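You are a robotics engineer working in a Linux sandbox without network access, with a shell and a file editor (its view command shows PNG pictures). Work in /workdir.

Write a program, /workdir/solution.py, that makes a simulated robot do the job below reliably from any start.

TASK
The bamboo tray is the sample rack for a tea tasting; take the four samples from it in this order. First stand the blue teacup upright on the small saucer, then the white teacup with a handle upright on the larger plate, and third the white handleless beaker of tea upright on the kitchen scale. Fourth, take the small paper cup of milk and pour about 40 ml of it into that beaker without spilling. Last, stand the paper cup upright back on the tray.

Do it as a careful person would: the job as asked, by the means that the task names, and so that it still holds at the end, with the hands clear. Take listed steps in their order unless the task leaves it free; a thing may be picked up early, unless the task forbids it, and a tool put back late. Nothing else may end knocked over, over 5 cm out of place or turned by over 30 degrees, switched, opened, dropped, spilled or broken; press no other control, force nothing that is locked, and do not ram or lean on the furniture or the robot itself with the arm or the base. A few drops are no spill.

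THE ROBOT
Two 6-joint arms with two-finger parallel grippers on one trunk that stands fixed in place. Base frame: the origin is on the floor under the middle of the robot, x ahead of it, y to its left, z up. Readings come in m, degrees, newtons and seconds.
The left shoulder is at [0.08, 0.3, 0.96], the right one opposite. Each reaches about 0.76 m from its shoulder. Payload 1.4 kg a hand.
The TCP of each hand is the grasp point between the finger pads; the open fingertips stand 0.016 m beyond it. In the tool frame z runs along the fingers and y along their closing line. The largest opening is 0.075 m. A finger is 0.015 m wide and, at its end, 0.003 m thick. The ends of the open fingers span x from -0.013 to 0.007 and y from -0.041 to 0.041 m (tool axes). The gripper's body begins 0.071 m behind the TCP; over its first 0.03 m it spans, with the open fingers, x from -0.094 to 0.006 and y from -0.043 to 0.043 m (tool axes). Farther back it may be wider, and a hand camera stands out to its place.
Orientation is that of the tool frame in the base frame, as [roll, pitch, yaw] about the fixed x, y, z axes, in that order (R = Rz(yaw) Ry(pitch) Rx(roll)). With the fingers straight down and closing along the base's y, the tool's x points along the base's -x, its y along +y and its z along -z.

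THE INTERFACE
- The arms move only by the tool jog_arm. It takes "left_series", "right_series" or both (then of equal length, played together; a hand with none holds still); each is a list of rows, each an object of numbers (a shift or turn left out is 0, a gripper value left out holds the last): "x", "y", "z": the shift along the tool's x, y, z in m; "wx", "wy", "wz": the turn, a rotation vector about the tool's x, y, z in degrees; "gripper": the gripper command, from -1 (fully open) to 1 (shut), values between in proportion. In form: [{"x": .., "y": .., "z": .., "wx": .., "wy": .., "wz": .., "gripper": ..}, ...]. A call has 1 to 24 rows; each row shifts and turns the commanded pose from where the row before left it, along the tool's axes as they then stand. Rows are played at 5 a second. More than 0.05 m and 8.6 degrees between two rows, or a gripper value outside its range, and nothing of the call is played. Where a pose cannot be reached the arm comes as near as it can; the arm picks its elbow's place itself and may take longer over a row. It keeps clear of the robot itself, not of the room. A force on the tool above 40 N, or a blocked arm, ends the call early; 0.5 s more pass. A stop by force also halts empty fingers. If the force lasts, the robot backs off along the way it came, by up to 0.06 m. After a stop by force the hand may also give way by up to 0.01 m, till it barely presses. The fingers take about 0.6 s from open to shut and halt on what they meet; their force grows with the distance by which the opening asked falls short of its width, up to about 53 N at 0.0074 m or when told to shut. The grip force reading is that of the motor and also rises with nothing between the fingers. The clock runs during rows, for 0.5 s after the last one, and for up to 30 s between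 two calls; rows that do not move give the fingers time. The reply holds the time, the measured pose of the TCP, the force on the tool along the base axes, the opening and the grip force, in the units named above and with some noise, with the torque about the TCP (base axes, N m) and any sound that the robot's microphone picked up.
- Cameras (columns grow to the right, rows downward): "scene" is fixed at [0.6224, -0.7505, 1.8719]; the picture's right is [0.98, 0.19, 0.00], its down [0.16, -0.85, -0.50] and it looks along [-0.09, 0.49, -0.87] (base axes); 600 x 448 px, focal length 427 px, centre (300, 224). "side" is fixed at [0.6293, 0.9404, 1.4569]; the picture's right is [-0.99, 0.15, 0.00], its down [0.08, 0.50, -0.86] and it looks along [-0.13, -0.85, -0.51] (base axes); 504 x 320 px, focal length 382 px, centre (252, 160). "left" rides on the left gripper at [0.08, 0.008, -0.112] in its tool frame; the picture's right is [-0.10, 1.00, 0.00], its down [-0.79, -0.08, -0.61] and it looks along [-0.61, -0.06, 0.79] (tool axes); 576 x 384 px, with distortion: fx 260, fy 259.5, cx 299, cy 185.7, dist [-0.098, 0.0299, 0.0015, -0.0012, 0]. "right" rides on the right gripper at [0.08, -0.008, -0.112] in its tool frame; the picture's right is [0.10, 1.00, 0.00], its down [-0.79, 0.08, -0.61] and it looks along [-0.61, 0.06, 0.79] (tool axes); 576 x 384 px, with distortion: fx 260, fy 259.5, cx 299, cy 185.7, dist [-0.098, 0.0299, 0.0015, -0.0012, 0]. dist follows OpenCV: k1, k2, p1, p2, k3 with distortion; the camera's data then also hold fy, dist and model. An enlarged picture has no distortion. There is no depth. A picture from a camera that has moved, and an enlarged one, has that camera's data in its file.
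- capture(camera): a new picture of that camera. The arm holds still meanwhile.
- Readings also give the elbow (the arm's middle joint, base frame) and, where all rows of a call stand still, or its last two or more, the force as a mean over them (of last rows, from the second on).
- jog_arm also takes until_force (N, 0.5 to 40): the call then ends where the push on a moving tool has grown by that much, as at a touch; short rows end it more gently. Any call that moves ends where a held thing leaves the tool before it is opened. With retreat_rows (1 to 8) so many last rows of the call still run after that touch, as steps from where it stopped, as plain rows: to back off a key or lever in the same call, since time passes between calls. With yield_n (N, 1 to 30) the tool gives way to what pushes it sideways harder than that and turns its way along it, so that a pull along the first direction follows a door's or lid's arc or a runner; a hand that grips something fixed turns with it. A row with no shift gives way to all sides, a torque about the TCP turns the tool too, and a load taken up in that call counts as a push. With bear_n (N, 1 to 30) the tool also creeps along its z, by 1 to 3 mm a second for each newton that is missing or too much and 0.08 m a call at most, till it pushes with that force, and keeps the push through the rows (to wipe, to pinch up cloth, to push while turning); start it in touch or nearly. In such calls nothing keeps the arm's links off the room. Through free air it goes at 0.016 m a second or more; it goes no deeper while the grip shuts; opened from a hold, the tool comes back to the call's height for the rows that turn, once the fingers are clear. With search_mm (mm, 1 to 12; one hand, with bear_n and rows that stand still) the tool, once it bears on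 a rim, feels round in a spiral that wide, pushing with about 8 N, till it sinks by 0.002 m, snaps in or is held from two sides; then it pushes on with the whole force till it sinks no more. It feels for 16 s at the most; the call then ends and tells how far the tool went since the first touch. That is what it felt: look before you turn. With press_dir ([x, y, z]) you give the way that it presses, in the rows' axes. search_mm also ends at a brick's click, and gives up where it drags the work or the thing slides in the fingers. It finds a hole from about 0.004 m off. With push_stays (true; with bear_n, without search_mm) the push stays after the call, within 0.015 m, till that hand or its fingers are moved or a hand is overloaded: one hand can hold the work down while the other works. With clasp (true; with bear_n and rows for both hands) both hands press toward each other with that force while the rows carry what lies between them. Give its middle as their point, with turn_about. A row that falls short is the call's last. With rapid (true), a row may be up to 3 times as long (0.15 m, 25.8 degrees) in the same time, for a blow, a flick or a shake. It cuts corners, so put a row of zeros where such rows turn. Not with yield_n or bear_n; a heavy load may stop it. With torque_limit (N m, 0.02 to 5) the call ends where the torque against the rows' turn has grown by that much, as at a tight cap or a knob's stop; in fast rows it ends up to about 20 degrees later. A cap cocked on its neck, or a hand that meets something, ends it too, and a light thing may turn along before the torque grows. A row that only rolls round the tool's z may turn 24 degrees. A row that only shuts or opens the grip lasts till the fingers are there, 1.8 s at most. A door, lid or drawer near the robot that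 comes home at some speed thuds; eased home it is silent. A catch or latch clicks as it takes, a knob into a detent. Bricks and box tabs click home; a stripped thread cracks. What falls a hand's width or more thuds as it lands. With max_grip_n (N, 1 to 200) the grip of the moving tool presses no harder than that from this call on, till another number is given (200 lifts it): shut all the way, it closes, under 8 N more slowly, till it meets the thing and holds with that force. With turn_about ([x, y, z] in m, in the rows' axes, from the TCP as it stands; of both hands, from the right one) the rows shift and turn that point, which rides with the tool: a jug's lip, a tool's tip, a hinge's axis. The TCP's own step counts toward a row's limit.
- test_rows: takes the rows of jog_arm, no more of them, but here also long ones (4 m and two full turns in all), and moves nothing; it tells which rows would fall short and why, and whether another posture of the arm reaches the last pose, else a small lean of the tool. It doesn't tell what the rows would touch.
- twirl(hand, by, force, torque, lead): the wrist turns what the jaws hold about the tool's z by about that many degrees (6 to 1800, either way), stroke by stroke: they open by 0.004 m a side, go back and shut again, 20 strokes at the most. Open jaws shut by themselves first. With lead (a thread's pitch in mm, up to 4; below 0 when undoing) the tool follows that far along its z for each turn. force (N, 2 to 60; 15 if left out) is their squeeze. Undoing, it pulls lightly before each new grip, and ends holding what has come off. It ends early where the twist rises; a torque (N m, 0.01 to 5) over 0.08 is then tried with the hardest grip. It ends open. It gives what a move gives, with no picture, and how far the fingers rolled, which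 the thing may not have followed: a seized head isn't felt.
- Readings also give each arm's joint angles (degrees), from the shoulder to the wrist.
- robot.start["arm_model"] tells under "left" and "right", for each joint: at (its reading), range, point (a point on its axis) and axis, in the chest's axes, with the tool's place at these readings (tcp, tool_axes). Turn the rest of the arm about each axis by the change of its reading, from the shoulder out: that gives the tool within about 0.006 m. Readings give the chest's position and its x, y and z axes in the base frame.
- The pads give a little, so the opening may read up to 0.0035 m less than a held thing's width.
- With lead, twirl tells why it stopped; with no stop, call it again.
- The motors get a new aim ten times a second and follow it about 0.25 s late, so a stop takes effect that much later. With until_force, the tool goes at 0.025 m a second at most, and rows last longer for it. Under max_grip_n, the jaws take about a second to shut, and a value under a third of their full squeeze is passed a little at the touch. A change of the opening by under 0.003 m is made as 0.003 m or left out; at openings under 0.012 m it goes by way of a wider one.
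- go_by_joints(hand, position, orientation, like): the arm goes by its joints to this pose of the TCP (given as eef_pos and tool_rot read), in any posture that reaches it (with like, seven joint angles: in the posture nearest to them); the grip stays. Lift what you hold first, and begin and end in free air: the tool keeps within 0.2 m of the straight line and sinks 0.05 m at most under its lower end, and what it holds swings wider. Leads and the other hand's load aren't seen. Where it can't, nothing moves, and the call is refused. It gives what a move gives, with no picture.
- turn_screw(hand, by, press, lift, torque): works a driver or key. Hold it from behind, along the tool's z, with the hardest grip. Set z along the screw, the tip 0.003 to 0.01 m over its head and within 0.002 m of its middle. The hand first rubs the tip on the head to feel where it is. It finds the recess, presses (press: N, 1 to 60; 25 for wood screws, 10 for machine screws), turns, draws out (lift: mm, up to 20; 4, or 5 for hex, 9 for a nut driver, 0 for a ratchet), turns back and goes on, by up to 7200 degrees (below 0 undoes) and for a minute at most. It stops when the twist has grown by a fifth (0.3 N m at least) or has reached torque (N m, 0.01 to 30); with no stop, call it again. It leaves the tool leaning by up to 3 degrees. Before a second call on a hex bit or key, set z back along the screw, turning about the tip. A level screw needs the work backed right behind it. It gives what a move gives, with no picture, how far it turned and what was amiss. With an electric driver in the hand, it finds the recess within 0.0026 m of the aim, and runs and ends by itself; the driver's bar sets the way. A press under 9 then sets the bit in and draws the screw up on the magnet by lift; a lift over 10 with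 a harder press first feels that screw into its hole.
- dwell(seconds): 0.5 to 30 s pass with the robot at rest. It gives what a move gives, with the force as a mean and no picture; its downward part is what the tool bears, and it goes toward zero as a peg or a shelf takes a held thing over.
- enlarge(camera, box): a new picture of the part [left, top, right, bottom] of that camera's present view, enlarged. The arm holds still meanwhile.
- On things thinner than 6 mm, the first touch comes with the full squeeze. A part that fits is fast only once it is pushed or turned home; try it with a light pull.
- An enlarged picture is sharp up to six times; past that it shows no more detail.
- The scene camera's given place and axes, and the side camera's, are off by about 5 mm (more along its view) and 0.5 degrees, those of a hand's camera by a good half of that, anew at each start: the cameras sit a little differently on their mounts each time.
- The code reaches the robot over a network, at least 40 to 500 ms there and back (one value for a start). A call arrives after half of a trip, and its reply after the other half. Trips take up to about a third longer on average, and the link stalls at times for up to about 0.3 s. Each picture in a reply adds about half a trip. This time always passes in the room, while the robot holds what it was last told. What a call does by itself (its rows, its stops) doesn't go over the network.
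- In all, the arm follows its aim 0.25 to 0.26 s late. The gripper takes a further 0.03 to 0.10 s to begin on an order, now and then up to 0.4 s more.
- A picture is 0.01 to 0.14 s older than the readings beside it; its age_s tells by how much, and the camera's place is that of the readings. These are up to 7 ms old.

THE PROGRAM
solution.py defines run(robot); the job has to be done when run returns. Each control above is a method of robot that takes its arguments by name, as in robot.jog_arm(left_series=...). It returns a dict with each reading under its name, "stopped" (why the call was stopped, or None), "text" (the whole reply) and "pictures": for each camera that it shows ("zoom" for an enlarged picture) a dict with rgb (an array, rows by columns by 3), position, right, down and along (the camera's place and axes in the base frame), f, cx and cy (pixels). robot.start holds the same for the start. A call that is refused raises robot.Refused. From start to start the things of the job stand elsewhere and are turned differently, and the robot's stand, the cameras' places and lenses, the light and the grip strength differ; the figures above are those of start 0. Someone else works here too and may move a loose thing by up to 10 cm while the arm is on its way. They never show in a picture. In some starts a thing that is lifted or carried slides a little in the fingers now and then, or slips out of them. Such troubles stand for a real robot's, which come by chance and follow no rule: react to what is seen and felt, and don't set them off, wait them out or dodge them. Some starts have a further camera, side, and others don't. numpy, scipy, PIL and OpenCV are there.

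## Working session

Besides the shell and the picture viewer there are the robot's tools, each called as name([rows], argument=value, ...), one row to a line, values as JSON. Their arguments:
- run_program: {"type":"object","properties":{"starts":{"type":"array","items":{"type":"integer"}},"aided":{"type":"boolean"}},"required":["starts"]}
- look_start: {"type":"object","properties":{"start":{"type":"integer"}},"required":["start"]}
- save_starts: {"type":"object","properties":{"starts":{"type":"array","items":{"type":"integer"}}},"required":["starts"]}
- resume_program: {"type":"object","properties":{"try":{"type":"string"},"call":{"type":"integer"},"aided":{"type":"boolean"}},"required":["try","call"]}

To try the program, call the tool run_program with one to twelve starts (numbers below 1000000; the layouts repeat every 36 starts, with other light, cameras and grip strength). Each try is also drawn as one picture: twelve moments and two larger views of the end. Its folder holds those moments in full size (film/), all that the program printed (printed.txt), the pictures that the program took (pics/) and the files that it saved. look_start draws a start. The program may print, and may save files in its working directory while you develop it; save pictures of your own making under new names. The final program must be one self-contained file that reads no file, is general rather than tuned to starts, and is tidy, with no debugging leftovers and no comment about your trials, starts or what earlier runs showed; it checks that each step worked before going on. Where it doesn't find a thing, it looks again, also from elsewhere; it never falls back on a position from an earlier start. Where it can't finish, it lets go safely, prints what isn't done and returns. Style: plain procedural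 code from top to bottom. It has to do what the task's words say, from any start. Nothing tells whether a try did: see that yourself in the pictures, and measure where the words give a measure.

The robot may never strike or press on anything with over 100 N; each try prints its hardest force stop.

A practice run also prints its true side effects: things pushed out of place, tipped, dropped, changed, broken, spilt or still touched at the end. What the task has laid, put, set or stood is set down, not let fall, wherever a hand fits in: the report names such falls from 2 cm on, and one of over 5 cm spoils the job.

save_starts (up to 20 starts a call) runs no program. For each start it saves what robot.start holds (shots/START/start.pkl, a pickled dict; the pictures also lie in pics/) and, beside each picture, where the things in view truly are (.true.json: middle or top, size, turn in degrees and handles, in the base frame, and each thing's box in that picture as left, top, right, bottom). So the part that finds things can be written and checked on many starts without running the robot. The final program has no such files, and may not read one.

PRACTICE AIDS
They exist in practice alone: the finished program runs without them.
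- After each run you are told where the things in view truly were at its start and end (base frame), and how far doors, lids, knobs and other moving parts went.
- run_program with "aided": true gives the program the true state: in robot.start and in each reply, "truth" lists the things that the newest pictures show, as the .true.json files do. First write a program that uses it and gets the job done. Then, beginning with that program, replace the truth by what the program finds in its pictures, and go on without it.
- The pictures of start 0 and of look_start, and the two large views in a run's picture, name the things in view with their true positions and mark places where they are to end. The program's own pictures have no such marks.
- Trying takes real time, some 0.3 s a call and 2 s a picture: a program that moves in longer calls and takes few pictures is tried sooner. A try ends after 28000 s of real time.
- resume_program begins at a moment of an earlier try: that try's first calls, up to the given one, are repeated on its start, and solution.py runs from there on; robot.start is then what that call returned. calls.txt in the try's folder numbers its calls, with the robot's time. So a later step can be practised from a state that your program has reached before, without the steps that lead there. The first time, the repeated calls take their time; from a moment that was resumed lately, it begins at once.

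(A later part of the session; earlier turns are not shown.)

```bash
cd /workdir && cat dbg.py o_noside.py o_move.py o_own.py pours.py ed.py
```

```text
# ================= debugging =================
import sys, time as _time, pickle as _pickle
np.set_printoptions(suppress=True, linewidth=200)
DBG={'n':0,'truth':{},'robot':None,'tag':''}
def _truth(reply):
    cups=[]
    for t in reply.get('truth',[]):
        if 'foot_top_z' not in t: continue
        c=np.array(t['centre'][:2]+[t['foot_top_z'][0]]); k=t['name']
        if k=='teacup':
            a=np.radians(t['yaw']); c[:2]-=.013*np.array([np.cos(a),np.sin(a)]); cups.append((c,t['tilt'],t['yaw'])); continue
        k={'side plate':'plate','china beaker':'beaker','kitchen scale':'scale','small paper cup':'paper cup','bamboo tray':'tray'}.get(k,k)
        old=DBG['truth'].get(k)
        DBG['truth'][k]=(c,t['tilt'],t['yaw'],np.array(t['centre']))
        if old is not None and k in THINGS and k!=DBG.get('held') and np.linalg.norm(old[0]-c)>.008: _say('  TRUTH MOVED',k,_mm(c-old[0]))
    if len(cups)==2:
        for k,c in zip(('blue teacup','white teacup'),cups):
            old=DBG['truth'].get(k); DBG['truth'][k]=c
            if old is not None and k!=DBG.get('held') and np.linalg.norm(old[0]-c[0])>.008: _say('  TRUTH MOVED',k,_mm(c[0]-old[0]))
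class _Robot:
    def __init__(s,r): s.r=r; s.start=dict(r.start,pictures={k:v for k,v in r.start['pictures'].items() if k!='side' or not DBG.get('noside')}); s.Refused=r.Refused; s.n=0; s.t=0; _truth(r.start)
    def __getattr__(s,k):
        f=getattr(s.r,k)
        def g(**kw):
            s.n+=1; r=f(**kw); s.t=r.get('t',s.t); _truth(r)
            if r.get('stopped') or r.get('heard'): _say('  !!',k,str(r.get('stopped'))[:70],r.get('heard'))
            return r
        return g
def _log(*a):
    with open('log.txt','a') as f: print(f"[{DBG['robot'].n} {DBG['robot'].t:.0f}s]",*a,file=f)
def _say(*a): _log(*a); print(f"[{DBG['robot'].n}]",*a)
def overlay(pic,items,tag=''):
    im=cv2.resize(pic['rgb'][:,:,::-1],None,fx=1.5,fy=1.5,interpolation=cv2.INTER_CUBIC)
    if 'clear' in pic:
        m=cv2.resize(pic['clear'].astype(np.uint8),im.shape[1::-1],interpolation=cv2.INTER_NEAREST)
        im[cv2.morphologyEx(m,cv2.MORPH_GRADIENT,np.ones((2,2),np.uint8))>0]=(0,200,0)
    for name,T in items:
        px,_=drawn(pic,T,*outline(name,eye_of(pic,T)))
        if 'teacup' in name: px=np.vstack([px,project(pic,apply(T,HANDLE))])
        for u in (px+.5)*1.5-.5:
            if abs(u).max()<5000: cv2.circle(im,tuple((u*16).astype(int)),18,(0,0,255),-1,cv2.LINE_AA,4)
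    if 'dist' in pic: im=im[::-1,::-1].copy()
    DBG['n']+=1
    cv2.putText(im,f"{DBG['n']} {tag}",(5,25),0,.8,(0,255,255),2)
    cv2.imwrite(f"ov{DBG['n']:03d}.jpg",im)
def _mm(v): return (np.asarray(v)*1000).round().astype(int)
def _wrap(name,after=None,before=None):
    f=globals()[name]
    def g(*a,**k):
        if before: before(*a,**k)
        r=f(*a,**k)
        if after: after(r,*a,**k)
        return r
    globals()[name]=g
def _refine(r,pic,name,*a): DBG['fit']=r; DBG.setdefault('fits',[]).append(r)
_wrap('refine',_refine)
def _sight(r,pic,name,T,*a):
    F,q,seen=max(DBG['fits'][-5:],key=lambda f:f[1]+9*(f[0] is r)); DBG['fits']=[]; overlay(pic,[(name,F)],f'{name} q{q:.2f} s{seen:.2f}')
    _log(f'  sight ov{DBG["n"]}',name,'d',_mm(origin(F)-origin(T)),'tilt',np.degrees(np.cross(UP,F[:3,2]))[:2].round(1),f'q{q:.2f} s{seen:.2f}','' if r is not None else 'REJECTED')
    if 1:
        _pickle.dump(({k:v for k,v in pic.items() if k!='features'},name,T,a,r,DBG['truth'].get(name)),open(f'sight{DBG["n"]:03d}.pkl','wb'))
    if r is None: print('rejected',name,DBG['n'])
_wrap('sight',_sight)
_wrap('align',lambda r,robot,arm,*a:_log('  shift',_mm(arm['shift']),'lean',np.degrees(turn_of(arm['lean'])).round(1)))
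_wrap('calibrate_mount',lambda r,robot,arm:_log('mount',_mm(arm['mount'])))
def _rec(r,pic,things,names,*a):
    if r: print('lost',r,DBG['n']+1)
    overlay(pic,list(things.items()),'survey')
    _log(f'survey ov{DBG["n"]} lost',r,*[f"{k[:5]}{_mm(origin(T)-DBG['truth'][k][0])[:2]}" if k in DBG['truth'] else f"{k[:5]}{_mm(origin(T))[:2]}" for k,T in things.items()])
_wrap('recognise',_rec)
def _hand(r,pic,things,name): overlay(pic,[(name,r)],'handle'); _log(f'handle ov{DBG["n"]}',round(heading_of(r[:3,0])),DBG['truth'].get(name,[0,0,0])[2])
_wrap('turned_to_handle',_hand)
def _inplace(r,pic,things,name):
    if r is not True:
        overlay(pic,[(name,DBG['fit'][0])],'in place'); (_say if r is False else _log)(f'  in_place ov{DBG["n"]}',name,r,'q%.2f s%.2f'%DBG['fit'][1:],_mm(origin(DBG['fit'][0])-origin(things[name])))
_wrap('in_place',_inplace)
def _move(r,robot,arm,T,*a):
    if arm['load'] and sys._getframe(2).f_code.co_name=='step_to': _log('   step',_mm(origin(T@arm['hold'])),'miss',_mm(origin(pose(arm))-origin(T)),f'w{width(arm)*1000:.1f}')
_wrap('move',_move)
def _play(r,robot,arm,c):
    if arm['load']: DBG.setdefault('z',[]).append(int((pose(arm)@arm['hold'])[2,3]*1000))
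_wrap('play',_play)
_wrap('carry',lambda *a:_log('  z',*DBG.pop('z',[])),lambda *a:DBG.pop('z',0))
def _state(arm):
    lag=origin(read_pose(arm))-origin(arm['command']); z=pose(arm)[:3,2]
    s=f"{arm['side'][0]} room {joint_room(arm,arm['command'])*1000:.0f} p{_mm(origin(pose(arm)))} pitch {np.degrees(np.arcsin(-z[2])):.0f} lag{_mm(lag)} r{np.degrees(turn_of(axes(read_pose(arm))@axes(arm['command']).T)).round(1)} w{width(arm)*1000:.1f}"
    if arm['load']:
        c=pose(arm)@arm['hold']; s+=f" cup{_mm(origin(c))} tilt {tilt_of(c):.1f}"
        if arm['load'] in DBG['truth']: t=DBG['truth'][arm['load']]; s+=f" true{_mm(t[0])} {t[1]}"
    return s
_wrap('check_hold',lambda r,robot,arm:_log(' hold',_state(arm)))
_wrap('lower',lambda r,robot,arm,tool:_log(' lowered miss',_mm(origin(pose(arm))-origin(tool)),_state(arm)))
_wrap('grip',lambda r,robot,arm,o,*a:_log(' shut',_state(arm)) if o==0 else 0)
_wrap('pick',before=lambda robot,arms,things,name,*a:_log('PICK',name))
_wrap('grip',lambda r,robot,arm,o,*a:DBG.update(held=DBG.get('target')) if o==0 else 0)
_wrap('pick',before=lambda robot,arms,things,name,*a:DBG.update(target=name,held=None))
_wrap('glance',lambda r,robot,arm,scale,camera:_log('  glance',camera,r))
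def _tip(r,robot,arm,beaker,way,tilt,*a):
    c=pose(arm)@arm['hold']; a=c[:3,2]; d=unit(a*(a@UP)-UP) if tilt>5 else 0*a; lip=origin(c)+.0965*a+.039*d; s=''
    if 'paper cup' in DBG['truth']: s=f"true lip{_mm(lip+DBG['truth']['paper cup'][3]-origin(c)-.048*a-DBG['truth']['beaker'][0]-.0775*UP)} {DBG['truth']['paper cup'][1]}"
    _log(f' tip {tilt:.1f} tw{way[1]:.0f} is {tilt_of(c):.1f} w{width(arm)*1000:.1f} room {joint_room(arm,arm["command"])*1000:.0f} lip{_mm(lip-origin(beaker)-.0775*UP)}',s)
_wrap('tip',_tip)
_wrap('weigh',lambda r,robot,arm,scale,milk,*a:_log('  weigh',r,{k:(round(float(v),1) if k=='tilt' else v) for k,v in milk.items()}))
_wrap('plan_lookouts',lambda r,*a:_log('LOOKOUTS',len(r)))
def _wake(r,robot,arm):
    if DBG.get('empty'): grip(robot,arm,0,25); _say('EMPTY',width(arm)); grip(robot,arm,0); _say('EMPTY',width(arm)); grip(robot,arm,.04)
_wrap('wake',_wake)
_wrap('put',before=lambda robot,arms,arm,things,goal:_log('PUT',goal))
_wrap('put_back',before=lambda *a:_say('PUT BACK'))
_run=run
def run(robot):
    DBG['robot']=_Robot(robot); t0=_time.time()
    try: _run(DBG['robot'])
    finally:
        T=DBG['truth']; _say('END real',round(_time.time()-t0),*[f"{a[:5]}{_mm(T[a][0]-T[b][0])} t{T[a][1]}" for a,b in JOB if a in T and b in T])
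DBG['noside']=True
# mimic a moved thing by spoiling the program's belief once a step
def _rad(n): return {'scale':.11}.get(n) or PROFILE[n][-1][0]
def _spoil(robot,arms,things,name,goal,pour):
    g=DBG.setdefault('rng',np.random.default_rng(int(abs(robot.start['pictures']['scene']['position'][0])*1e4)))
    if name in DBG.setdefault('spoilt',[]): return
    DBG['spoilt'].append(name); n=name if g.random()<.4 else 'beaker' if pour else goal
    if n=='tray': return
    for _ in range(2000):
        d=g.uniform(.03,.1)*spin_about('z',g.uniform(0,360))[0]; T=shifted(things[n],d); p=origin(T)
        if p[0]<.33+_rad(n)*.8 or p[0]>.72 or p[1]>.62-_rad(n): continue
        if n==name:
            if not lies_on(things,'tray',p,.045) or any(apart(T,things[k])<_rad(k)+_rad(n)+.02 for k in CUPS if k!=n): continue
        elif n=='beaker':
            if not lies_on(things,'scale',p,.04): continue
        elif clearance({k:things[k] for k in FLATS if k!=n},(p*[1,1,0]+.911*UP)[None])<_rad(n)+.005: continue
        things[n]=T; _say('SPOILT',n,_mm(d)); return
_wrap('pick',before=_spoil)
# fixed cameras can't read the display; the scene camera misses a flat thing in the first survey
_g=glance
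def glance(robot,arm,scale,camera): return _g(robot,arm,scale,camera) if camera==arm['side'] else None
_rc=recognise
def recognise(pic,things,names,*a):
    first=not things; lost=_rc(pic,things,names,*a)
    if first:
        for n in ('scale','saucer'): things.pop(n); lost.append(n)
    return lost
import glob,re,sys
for d in sorted(sum([glob.glob(f'runs/{a}_*') for a in sys.argv[1:]],[])):
    o=[];last=None
    try: L=open(d+'/log.txt').read().splitlines()
    except: continue
    for l in L:
        m=re.search(r'tip ([\d.]+) (?:tw\d+ )?is ([\d.]+)',l)
        if m and float(m[1])>36.01: o.append(f'| {float(m[1]):.0f}/{float(m[2]):.0f}')
        if m and float(m[1])==0: o.append('v')
        m=re.search(r'glance (\w+) (\w+)',l)
        if m and m[2]!='None': o.append(m[2])
    print(d[5:],*o)
class F:
    def __init__(s,f): s.f='/workdir/'+f; s.s=open(s.f).read()
    def r(s,a,b,n=1):
        assert s.s.count(a)>=1,('missing',a); assert n!=1 or s.s.count(a)==1,('many',a); s.s=s.s.replace(a,b); return s
    def cut(s,a,b,new):
        i=s.s.index(a); j=s.s.index(b,i) if b else len(s.s); s.s=s.s[:i]+new+s.s[j:]; return s
    def w(s): open(s.f,'w').write(s.s)
```

```bash
cd /workdir && python3 pours.py 026 023 022; echo; grep -n -E "PICK|PUT|tip |weigh|Interr|LOOKOUT| hold|lowered|shut" runs/026_start120/log.txt | sed -n '/PICK paper/,$p' | cut -c1-210; cat runs/026_start120/printed.txt
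```

```text
022_start180 300 300 300 | 43/42 300 300 300 | 49/49 299 300 300 300 | 54/54 300 300 300 | 59/58 297 300 302 306 306 306 | 63/63 307 316 320 322 326 326 326 | 65/65 323 329 331 332 334 338 v 334 338 338 338
022_start181 300 300 300 | 43/43 300 300 300 | 49/49 300 300 300 | 54/54 300 300 300 | 59/59 300 300 300 | 64/63 301 310 312 315 315 315 | 67/66 319 328 330 333 333 334 334 334 | 68/67 332 335 339 v 337 339 339 339
022_start190 300 300 300 | 43/43 300 300 300 | 49/49 300 300 300 | 54/54 300 300 300 | 59/59 v 301 301 301 | 63/63 v 314 314 314 | 67/66 v 330 330 330 330 330 330 | 60/60 330 330 330 | 61/61 330 330 330 | 62/62 330 330 330 | 64/63 330 330 330 | 65/65 v 331 331 331 | 66/66 v 331 331 331 331 331 331 | 59/59 331 331 331 | 60/60 331 331 331 | 62/61 331 331 331 | 63/62 331 331 331 | 64/64 331 331 331 | 65/65 v 332 332 332 | 66/66 v 334 334 334 | 67/67 v 339 339 339
022_start191 300 300 300 | 43/43 300 300 300 | 49/49 300 300 300 | 54/54 300 300 300 | 59/59 298 302 303 303 303 | 63/63 310 322 325 328 328 328 | 65/65 327 331 335 335 335 | 66/66 333 335 337 337 337 | 67/67 335 342 v 347 347 347
022_start192 300 300 300 | 43/42 300 300 300 | 49/49 300 300 300 | 54/54 300 300 300 | 59/58 300 300 300 | 64/63 302 v 314 315 313 315 315 315 | 67/66 v 327 329 329 329 | 68/68 v 336 335 336 336 336 | 69/69 337 v 342 343 343 343
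022_start193 300 300 300 | 43/43 300 300 300 | 49/48 300 300 300 | 54/53 300 300 300 | 59/58 300 300 300 | 64/63 298 305 306 309 311 312 315 315 315 | 67/67 316 326 329 333 333 333 | 68/68 330 335 336 336 336 | 69/68 336 339 v 341 343 343 343
022_start194 300 300 300 | 43/42 300 300 300 | 49/48 300 300 300 | 54/54 300 300 300 | 59/58 300 300 300 | 64/63 307 320 323 328 328 328 | 65/65 327 332 334 334 335 337 338 v 339 341 341 341
022_start195 300 300 300 | 43/42 300 300 300 | 49/48 300 300 300 | 54/54 300 300 300 | 59/58 300 300 300 | 64/63 307 317 319 321 322 323 323 324 324 325 325 325 | 65/65 326 330 333 332 336 333 334 335 335 337 337 339 v 342 343 343 343
023_start182
023_start183 300 300 300 | 43/43 300 300 300 | 49/49 300 300 300 | 54/54 300 300 300 | 59/59 300 300 300 | 64/63 306 316 318 319 322 322 322 | 66/66 322 326 330 328 330 330 330 | 67/67 331 336 340 v 340 340 340
023_start184 300 300 300 | 43/42 300 300 300 | 49/49 300 300 300 | 54/54 300 300 300 | 59/59 297 298 299 302 302 302 | 63/63 301 307 310 312 313 314 317 317 317 | 66/66 316 326 329 330 331 332 332 332 | 67/67 332 334 335 335 339 v 336 339 339 339
023_start185 300 300 300 | 43/42 300 300 300 | 49/48 300 300 300 | 54/53 300 300 300 | 59/58 300 300 300 | 64/63 303 314 317 318 319 320 320 321 324 324 324 | 66/65 323 326 328 329 329 331 330 331 335 335 335 | 66/66 332 333 335 335 335 | 68/67 332 335 335 335 | 68/68 334 341 v 343 346 346 346
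023_start187 300 300 300 | 43/43 300 300 300 | 49/49 300 300 300 | 54/54 300 300 300 | 59/59 298 299 301 305 305 305 | 63/63 308 318 320 323 323 323 | 65/65 322 327 329 330 331 332 333 334 335 337 v 340 340 340
023_start189 300 300 300 | 43/43 v 300 300 300 | 49/48 v 300 300 300 | 54/54 v 300 300 300 | 59/59 v 300 300 300 | 64/63 v 318 318 318 | 66/66 v 332 332 332 | 59/59 v 332 332 332 | 60/60 v 332 332 332 | 61/60 v 332 332 332 | 62/62 v 332 332 332 | 63/63 v 332 332 332 | 64/64 v 332 332 332 | 66/65 v 332 332 332 332 332 332 | 59/58 v 332 332 332 | 60/59 v 332 332 332 | 61/60 v 332 332 332 | 62/61 v 332 332 332 | 63/63 v 332 332 332 | 64/64 v 332 332 332 332 332 332 | 57/56 v 332 332 332 | 58/57 v 332 332 332 | 59/58 v 332 332 332 | 60/60 v 332 332 332 332 332 332 | 53/52 v 332 332 332 | 54/54 v 332 332 332 | 55/54 v 332 332 332 | 56/56 v 332 332 332 | 57/57 v 332 332 332 | 58/57 v 332 332 332 333 333 333 | 51/50 v 333 333 333 | 52/52 v 333 333 333 | 53/52 v 333 333 333 | 54/53 v 333 333 333 | 55/54 v 333 333 333 | 56/55 v 333 333 333 333 333 333 | 49/48 v 333 333 333 | 50/50 v 333 333 333 | 51/51 v 333 333 333 333 333 333 | 44/44 v 333 333 333 | 46/45 v 333 333 333 | 47/46 v 333 333 333 | 48/48 v 333 333 333 | 49/49 v 333 333 333 | 50/50 v 333 333 333 | 51/50 v 333 333 333 | 52/52 v 333 333 333 333 333 333 | 45/45 v 333 333 333 | 47/46 v 333 333 333 333 333 333 | 40/39 v 333 333 333 | 41/41 v 333 333 333 | 42/42 v 333 333 333 | 44/43 v 333 333 333 | 45/44 v 333 333 333 333 333 333 | 38/38 v 333 333 333 | 40/39 v 333 333 333 | 41/41 v 333 333 333 | 42/42 v 333 333 333 | 44/43 v 333 333 333 | 45/45 v 333 333 333 333 333 333 | 38/38 v 333 333 333 | 40/39 v 333 333 333 | 41/40 v 333 333 333 | 42/42 v 333 333 333
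023_start190
023_start192 300 300 300 | 43/43 300 300 300 | 49/49 300 300 300 | 54/54 300 300 300 | 59/59 300 300 300 | 64/63 302 311 313 316 316 316 | 67/67 318 327 330 331 331 331 | 68/68 329 334 337 v 342 343 343 343
023_start195 300 300 300 | 43/43 300 300 300 | 49/48 300 300 300 | 54/54 300 300 300 | 59/58 300 300 300 | 64/63 305 318 322 324 326 327 329 330 330 330 | 65/64 327 331 331 331 | 66/66 328 332 333 333 337 v 336 337 337 337
023_start196 300 300 300 | 43/43 300 300 300 | 49/49 300 300 300 | 54/54 300 300 300 | 59/58 300 300 300 | 64/63 299 304 305 308 305 308 308 308 | 68/67 315 325 329 329 329 | 69/69 329 337 v 343 344 344 341 344 344 344
026_start108 300 300 300 | 45/44 300 300 300 | 52/51 300 300 300 | 58/57 300 300 300 | 64/63 305 317 318 320 323 325 326 329 329 329 | 65/65 328 333 334 338 v 339 339 339
026_start109 300 300 300 | 45/45 300 300 300 | 52/51 300 300 300 | 58/57 300 300 300 | 64/63 300 300 300 | 70/70 v 328 328 328 v v | 73/72 345 v 359 359 359
026_start116 300 300 300 | 45/44 | 52/51 | 58/57 | 64/63 v 315 315 315 | 68/67 v 338 338 338
026_start120 300 300 300 | 45/44 | 52/51 | 58/57 | 64/63 v 312 312 312 | 68/68 v 335 335 335 | 69/69 v 350 350 350
026_start182 300 300 300 | 45/44 | 52/51 | 58/57 | 64/63 v 316 316 316 | 67/67 v 337 337 337
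026_start184 300 300 300 | 45/44 300 300 300 | 52/51 300 300 300 | 58/57 300 300 300 | 64/63 300 307 309 313 313 313 | 68/68 315 329 334 335 336 340 v 338 340 340 340
026_start187 300 300 300 | 45/44 300 300 300 | 52/52 300 300 300 | 58/58 300 300 300 | 64/63 304 314 317 318 321 321 321 | 67/66 323 332 337 v 342 342 342
026_start189 300 300 300 | 45/44 | 52/51 | 58/57 | 64/63 v 328 328 328 | 66/65 v 331 331 331 v | 67/66 v 335 335 335 | 68/68 v 340 340 340
026_start190 300 300 300 | 45/44 299 300 300 300 | 52/51 300 300 300 | 58/57 300 300 300 | 64/63 303 314 318 319 319 319 | 67/67 v 332 332 332 | 68/68 v 344 344 344
026_start6 300 300 300 | 45/44 | 52/51 | 58/57 | 64/63 v 321 321 321 | 67/67 v 343 343 343

136:[260 351s] PICK paper cup
141:[275 381s]  shut l room 57 p[ 452   93 1001] pitch 46 lag[1 2 7] r[ 0.4 -0.7 -0.2] w6.1
143:[279 384s]  hold l room 55 p[ 452   93 1013] pitch 45 lag[-4  2 -1] r[-0.3  1.  -0. ] w5.4 cup[464 123 926] tilt 1.6 true[449 112 923] 2
146:[281 389s]  hold l room 53 p[ 452   92 1011] pitch 46 lag[-5  2 -4] r[ 0.   1.1 -0. ] w5.4 cup[464 123 926] tilt 0.7 true[449 112 924] 1
154:[288 398s]  hold l room 49 p[ 484  146 1021] pitch 47 lag[-5 -1 -4] r[ 0.1  0.9 -0.9] w5.4 cup[490 179 933] tilt 0.7 true[474 164 934] 1
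160:[295 407s]  hold l room 46 p[ 508  207 1024] pitch 47 lag[-4 -2 -3] r[ 0.   0.9 -0.8] w5.4 cup[507 241 936] tilt 0.4 true[493 226 938] 1
166:[302 416s]  hold l room 44 p[ 522  272 1026] pitch 47 lag[-5 -2 -4] r[-0.4  0.8 -0.9] w5.4 cup[514 304 938] tilt 0.5 true[502 290 940] 1
169:[308 427s]  tip 36.0 tw0 is 35.5 w5.4 room 52 lip[ 13 -30  43] true lip[ 18 -23  49] 35
171:[309 427s]  hold l room 52 p[ 513  324 1084] pitch 37 lag[ 0 -1 -9] r[ 0.3  1.8 -0.3] w5.4 cup[522 303 992] tilt 35.8 true[499 316 968] 35
174:[313 434s]  tip 36.0 tw0 is 35.8 w5.4 room 54 lip[ 12 -31  42] true lip[ 17 -27  44] 35
175:[314 436s]  tip 44.6 tw0 is 44.3 w5.4 room 58 lip[  9 -24  41] true lip[ 13 -22  43] 44
177:[315 436s]   weigh False {'before': 300, 'poured': 0, 'known': False, 'tilt': 44.6, 'camera': 'left'}
178:[316 438s]  tip 51.7 tw0 is 51.1 w5.4 room 55 lip[  7 -14  42] true lip[ 11 -12  46] 50
180:[317 438s]   weigh False {'before': 300, 'poured': 0, 'known': False, 'tilt': 51.7, 'camera': 'left'}
181:[318 440s]  tip 57.7 tw0 is 57.4 w5.4 room 50 lip[  8 -13  42] true lip[ 12 -11  45] 57
183:[319 440s]   weigh False {'before': 300, 'poured': 0, 'known': False, 'tilt': 57.7, 'camera': 'left'}
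184:[320 442s]  tip 63.5 tw0 is 63.2 w5.4 room 45 lip[  8 -13  37] true lip[ 12 -10  41] 62
186:[321 442s]   weigh False {'before': 300, 'poured': 0, 'known': False, 'tilt': 63.5, 'camera': 'left'}
187:[326 455s]  tip 0.0 tw0 is 1.6 w5.4 room 41 lip[ 35 -93  50] true lip[ 42 -90  48] 2
189:[327 455s]   weigh False {'before': 300, 'poured': 0, 'known': False, 'tilt': 63.5, 'camera': 'left'}
190:[327 455s] PUT tray
193:[330 458s]  hold l room 45 p[ 523  289 1026] pitch 47 lag[-2  2 -1] r[-0.7  0.6 -0.2] w5.4 cup[513 321 939] tilt 0.8 true[501 303 935] 1
199:[337 467s]  hold l room 49 p[ 521  230 1016] pitch 47 lag[ 0  2 -1] r[-0.3  0.8  0.1] w5.4 cup[517 263 929] tilt 0.7 true[504 245 924] 1
205:[347 478s]  hold l room 47 p[ 518  169 1025] pitch 47 lag[-3  3 -2] r[-0.1  0.5  0.3] w5.4 cup[522 203 937] tilt 0.5 true[508 185 933] 1
211:[356 488s]  hold l room 50 p[ 522  104 1012] pitch 47 lag[-3  3  1] r[-0.1  0.6  0.5] w5.4 cup[532 136 925] tilt 0.7 true[517 118 920] 1
217:[364 498s]  hold l room 45 p[ 528   37 1015] pitch 48 lag[-2  5 -1] r[-0.1  0.8  0.5] w5.4 cup[542  66 927] tilt 0.5 true[528  49 922] 0
222:[370 504s]  hold l room 33 p[ 528    1 1014] pitch 48 lag[-2  6 -1] r[-0.   0.8  0.1] w5.4 cup[546  30 927] tilt 0.2 true[531  13 922] 0
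223:[376 513s]  lowered miss [1 1 5] l room 41 p[ 527    3 1008] pitch 47 lag[1 2 3] r[-0.5 -0.5 -0.1] w5.4 cup[546  30 921] tilt 0.7 true[530  13 916] 1
226:[387 528s]   weigh False {'before': 300, 'poured': 0, 'known': False, 'tilt': 63.5, 'camera': 'left'}
227:[387 528s] LOOKOUTS 3
231:[398 541s]   weigh True {'before': 300, 'poured': 12, 'known': True, 'tilt': 63.5, 'camera': 'left'}
232:[401 546s] PICK paper cup
237:[420 581s]  shut l room 41 p[ 529   -2 1009] pitch 46 lag[1 2 0] r[ 0.7 -0.1 -0. ] w4.8
239:[422 583s]  hold l room 34 p[ 529    0 1018] pitch 45 lag[-2  3 -8] r[ 0.2  1.3 -0.3] w4.8 cup[549  27 927] tilt 3.3 true[532  17 926] 3
242:[425 588s]  hold l room 24 p[ 528    1 1015] pitch 48 lag[-3  3 -1] r[ 0.1  0.5 -0.3] w4.8 cup[545  31 924] tilt 0.3 true[529  18 926] 0
248:[436 599s]  hold l room 42 p[ 524   72 1016] pitch 48 lag[ -3  -2 -11] r[ 0.6  1.5 -0.8] w4.8 cup[534 105 927] tilt 0.2 true[520  89 927] 0
254:[443 608s]  hold l room 44 p[ 521  142 1025] pitch 48 lag[-1 -2 -8] r[ 0.2  1.5 -0.8] w4.8 cup[528 176 934] tilt 0.8 true[512 161 936] 1
260:[451 616s]  hold l room 42 p[ 518  207 1026] pitch 48 lag[ 0 -2 -5] r[-0.1  1.1 -0.8] w4.8 cup[517 242 935] tilt 0.4 true[503 227 938] 0
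266:[460 625s]  hold l room 40 p[ 522  272 1031] pitch 48 lag[-1 -2 -3] r[-0.3  1.  -1. ] w4.8 cup[514 306 940] tilt 0.4 true[502 290 943] 0
269:[466 635s]  tip 36.0 tw0 is 35.8 w4.8 room 50 lip[ 11 -29  42] true lip[ 17 -22  50] 36
271:[467 635s]  hold l room 50 p[ 509  326 1086] pitch 37 lag[ 1  2 -9] r[-0.   1.7 -0. ] w4.8 cup[521 305 991] tilt 36.0 true[497 316 970] 36
274:[470 641s]  tip 36.0 tw0 is 36.1 w4.8 room 52 lip[ 11 -28  42] true lip[ 16 -24  44] 36
275:[472 645s]  tip 68.0 tw0 is 67.8 w4.4 room 40 lip[  8 -12  35] true lip[11 -9 39] 67
277:[473 645s]   weigh False {'before': 300, 'poured': 12, 'known': False, 'tilt': 68.0, 'camera': 'left'}
278:[478 659s]  tip 0.0 tw0 is 1.4 w4.4 room 38 lip[ 33 -92  50] true lip[ 39 -89  49] 2
280:[479 659s]   weigh False {'before': 300, 'poured': 12, 'known': False, 'tilt': 68.0, 'camera': 'left'}
281:[479 659s] PUT tray
284:[484 664s]  hold l room 42 p[ 521  288 1028] pitch 48 lag[0 0 1] r[-0.5  0.1 -0.4] w4.4 cup[512 322 937] tilt 0.6 true[500 303 933] 1
290:[493 675s]  hold l room 45 p[ 515  231 1017] pitch 49 lag[ 0  3 -5] r[0.2 1.2 0.2] w4.4 cup[511 266 926] tilt 0.7 true[499 248 922] 1
296:[502 685s]  hold l room 45 p[ 515  170 1026] pitch 49 lag[-2  5 -2] r[-0.1  0.9  0.4] w4.4 cup[518 205 936] tilt 1.7 true[506 187 931] 0
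303:[510 695s]  hold l room 51 p[ 520  104 1016] pitch 47 lag[1 4 3] r[0.  0.1 0.2] w4.4 cup[534 137 927] tilt 2.0 true[519 119 919] 3
309:[518 704s]  hold l room 44 p[ 526   38 1014] pitch 48 lag[ 1  4 -1] r[-0.3  0.1  0.6] w4.4 cup[544  67 923] tilt 1.4 true[528  51 918] 1
314:[524 710s]  hold l room 30 p[ 525    3 1016] pitch 49 lag[1 4 0] r[0.  0.4 0.3] w4.4 cup[544  32 928] tilt 0.6 true[530  14 920] 0
315:[530 718s]  lowered miss [0 0 7] l room 30 p[ 527    2 1011] pitch 50 lag[0 1 3] r[-0.2 -0.4 -0.1] w4.4 cup[546  31 923] tilt 0.5 true[531  12 916] 0
318:[541 732s]   weigh False {'before': 300, 'poured': 12, 'known': False, 'tilt': 68.0, 'camera': 'left'}
319:[541 732s] LOOKOUTS 3
323:[552 745s]   weigh True {'before': 300, 'poured': 35, 'known': True, 'tilt': 68.0, 'camera': 'left'}
324:[555 751s] PICK paper cup
329:[572 783s]  shut l room 42 p[ 531   -2 1004] pitch 46 lag[ 2  1 -3] r[ 0.6 -0.1 -0.2] w5.8
331:[576 787s]  hold l room 35 p[ 531   -2 1012] pitch 45 lag[-3  4 -2] r[ 0.2  0.7 -0.2] w5.4 cup[550  27 924] tilt 2.6 true[533  16 924] 3
334:[578 790s]  hold l room 25 p[ 531   -3 1014] pitch 47 lag[-2  2  0] r[ 0.1  0.2 -0.2] w5.4 cup[549  27 926] tilt 0.9 true[532  14 927] 1
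340:[588 801s]  hold l room 44 p[ 528   72 1013] pitch 48 lag[-1  0 -9] r[ 0.4  1.4 -0.6] w5.4 cup[537 104 927] tilt 0.6 true[523  90 927] 0
346:[595 809s]  hold l room 45 p[ 524  140 1022] pitch 47 lag[ 0 -3 -7] r[ 0.2  1.3 -0.9] w5.4 cup[529 173 933] tilt 0.9 true[514 158 935] 1
352:[602 817s]  hold l room 43 p[ 524  207 1026] pitch 48 lag[ 3 -2 -5] r[-0.3  0.9 -0.7] w5.4 cup[522 240 937] tilt 0.7 true[509 225 940] 1
358:[610 826s]  hold l room 41 p[ 522  274 1027] pitch 48 lag[ 0 -2 -9] r[-0.2  1.5 -1. ] w5.4 cup[513 307 939] tilt 0.1 true[501 292 943] 0
361:[619 840s]  tip 36.0 tw0 is 35.9 w5.1 room 50 lip[ 12 -30  40] true lip[ 17 -22  48] 36
363:[620 840s]  hold l room 50 p[ 510  325 1082] pitch 37 lag[  1   1 -14] r[-0.1  1.9 -0.2] w5.1 cup[520 304 990] tilt 36.1 true[497 316 969] 36
366:[624 846s]  tip 36.0 tw0 is 36.0 w5.1 room 53 lip[ 12 -31  41] true lip[ 15 -27  43] 36
367:[626 850s]  tip 69.1 tw0 is 69.2 w5.1 room 39 lip[  9 -15  32] true lip[ 11 -12  36] 69
369:[627 850s]   weigh False {'before': 300, 'poured': 35, 'known': False, 'tilt': 69.1, 'camera': 'left'}
370:[632 864s]  tip 0.0 tw0 is 1.7 w5.1 room 39 lip[ 35 -93  46] true lip[ 40 -91  45] 2
372:[633 864s]   weigh False {'before': 300, 'poured': 35, 'known': False, 'tilt': 69.1, 'camera': 'left'}
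373:[633 864s] PUT tray
376:[637 868s]  hold l room 43 p[ 523  287 1026] pitch 48 lag[0 1 2] r[-0.8  0.1 -0.2] w5.1 cup[511 319 939] tilt 1.4 true[500 301 935] 1
382:[647 880s]  hold l room 49 p[ 517  231 1018] pitch 47 lag[ 0  3 -4] r[ 0.2  0.8 -0.1] w5.1 cup[515 265 931] tilt 0.4 true[502 247 925] 3
388:[657 892s]  hold l room 49 p[ 513  172 1021] pitch 47 lag[-3  6 -3] r[0.  0.5 0.5] w5.1 cup[519 207 933] tilt 1.8 true[503 188 928] 2
395:[665 902s]  hold l room 47 p[ 521  104 1014] pitch 49 lag[-1  3  3] r[-0.4 -0.1  0.2] w5.1 cup[530 137 928] tilt 0.1 true[516 118 921] 1
401:[672 910s]  hold l room 45 p[ 526   36 1010] pitch 48 lag[-1  3  1] r[-0.3  0.   0.1] w5.1 cup[543  65 921] tilt 0.8 true[527  48 917] 1
406:[678 915s]  hold l room 31 p[ 526    0 1014] pitch 49 lag[0 3 3] r[-0.3  0.3  0.2] w5.1 cup[545  29 926] tilt 0.2 true[529  11 921] 0
407:[682 920s]  lowered miss [0 1 4] l room 36 p[ 526    4 1008] pitch 49 lag[0 1 3] r[-0.2 -0.4  0. ] w5.1 cup[545  32 920] tilt 0.5 true[528  12 916] 1
410:[693 935s]   weigh False {'before': 300, 'poured': 35, 'known': False, 'tilt': 69.1, 'camera': 'left'}
411:[693 935s] LOOKOUTS 3
415:[704 948s]   weigh True {'before': 300, 'poured': 50, 'known': True, 'tilt': 69.1, 'camera': 'left'}
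The scale gained 50 g of milk.
[707] END real 1708 blue [-1 -2  4] t0 white[-12  -7   6] t0 beake[ 12 -16  18] t0 paper[-2 -8  6] t0
```

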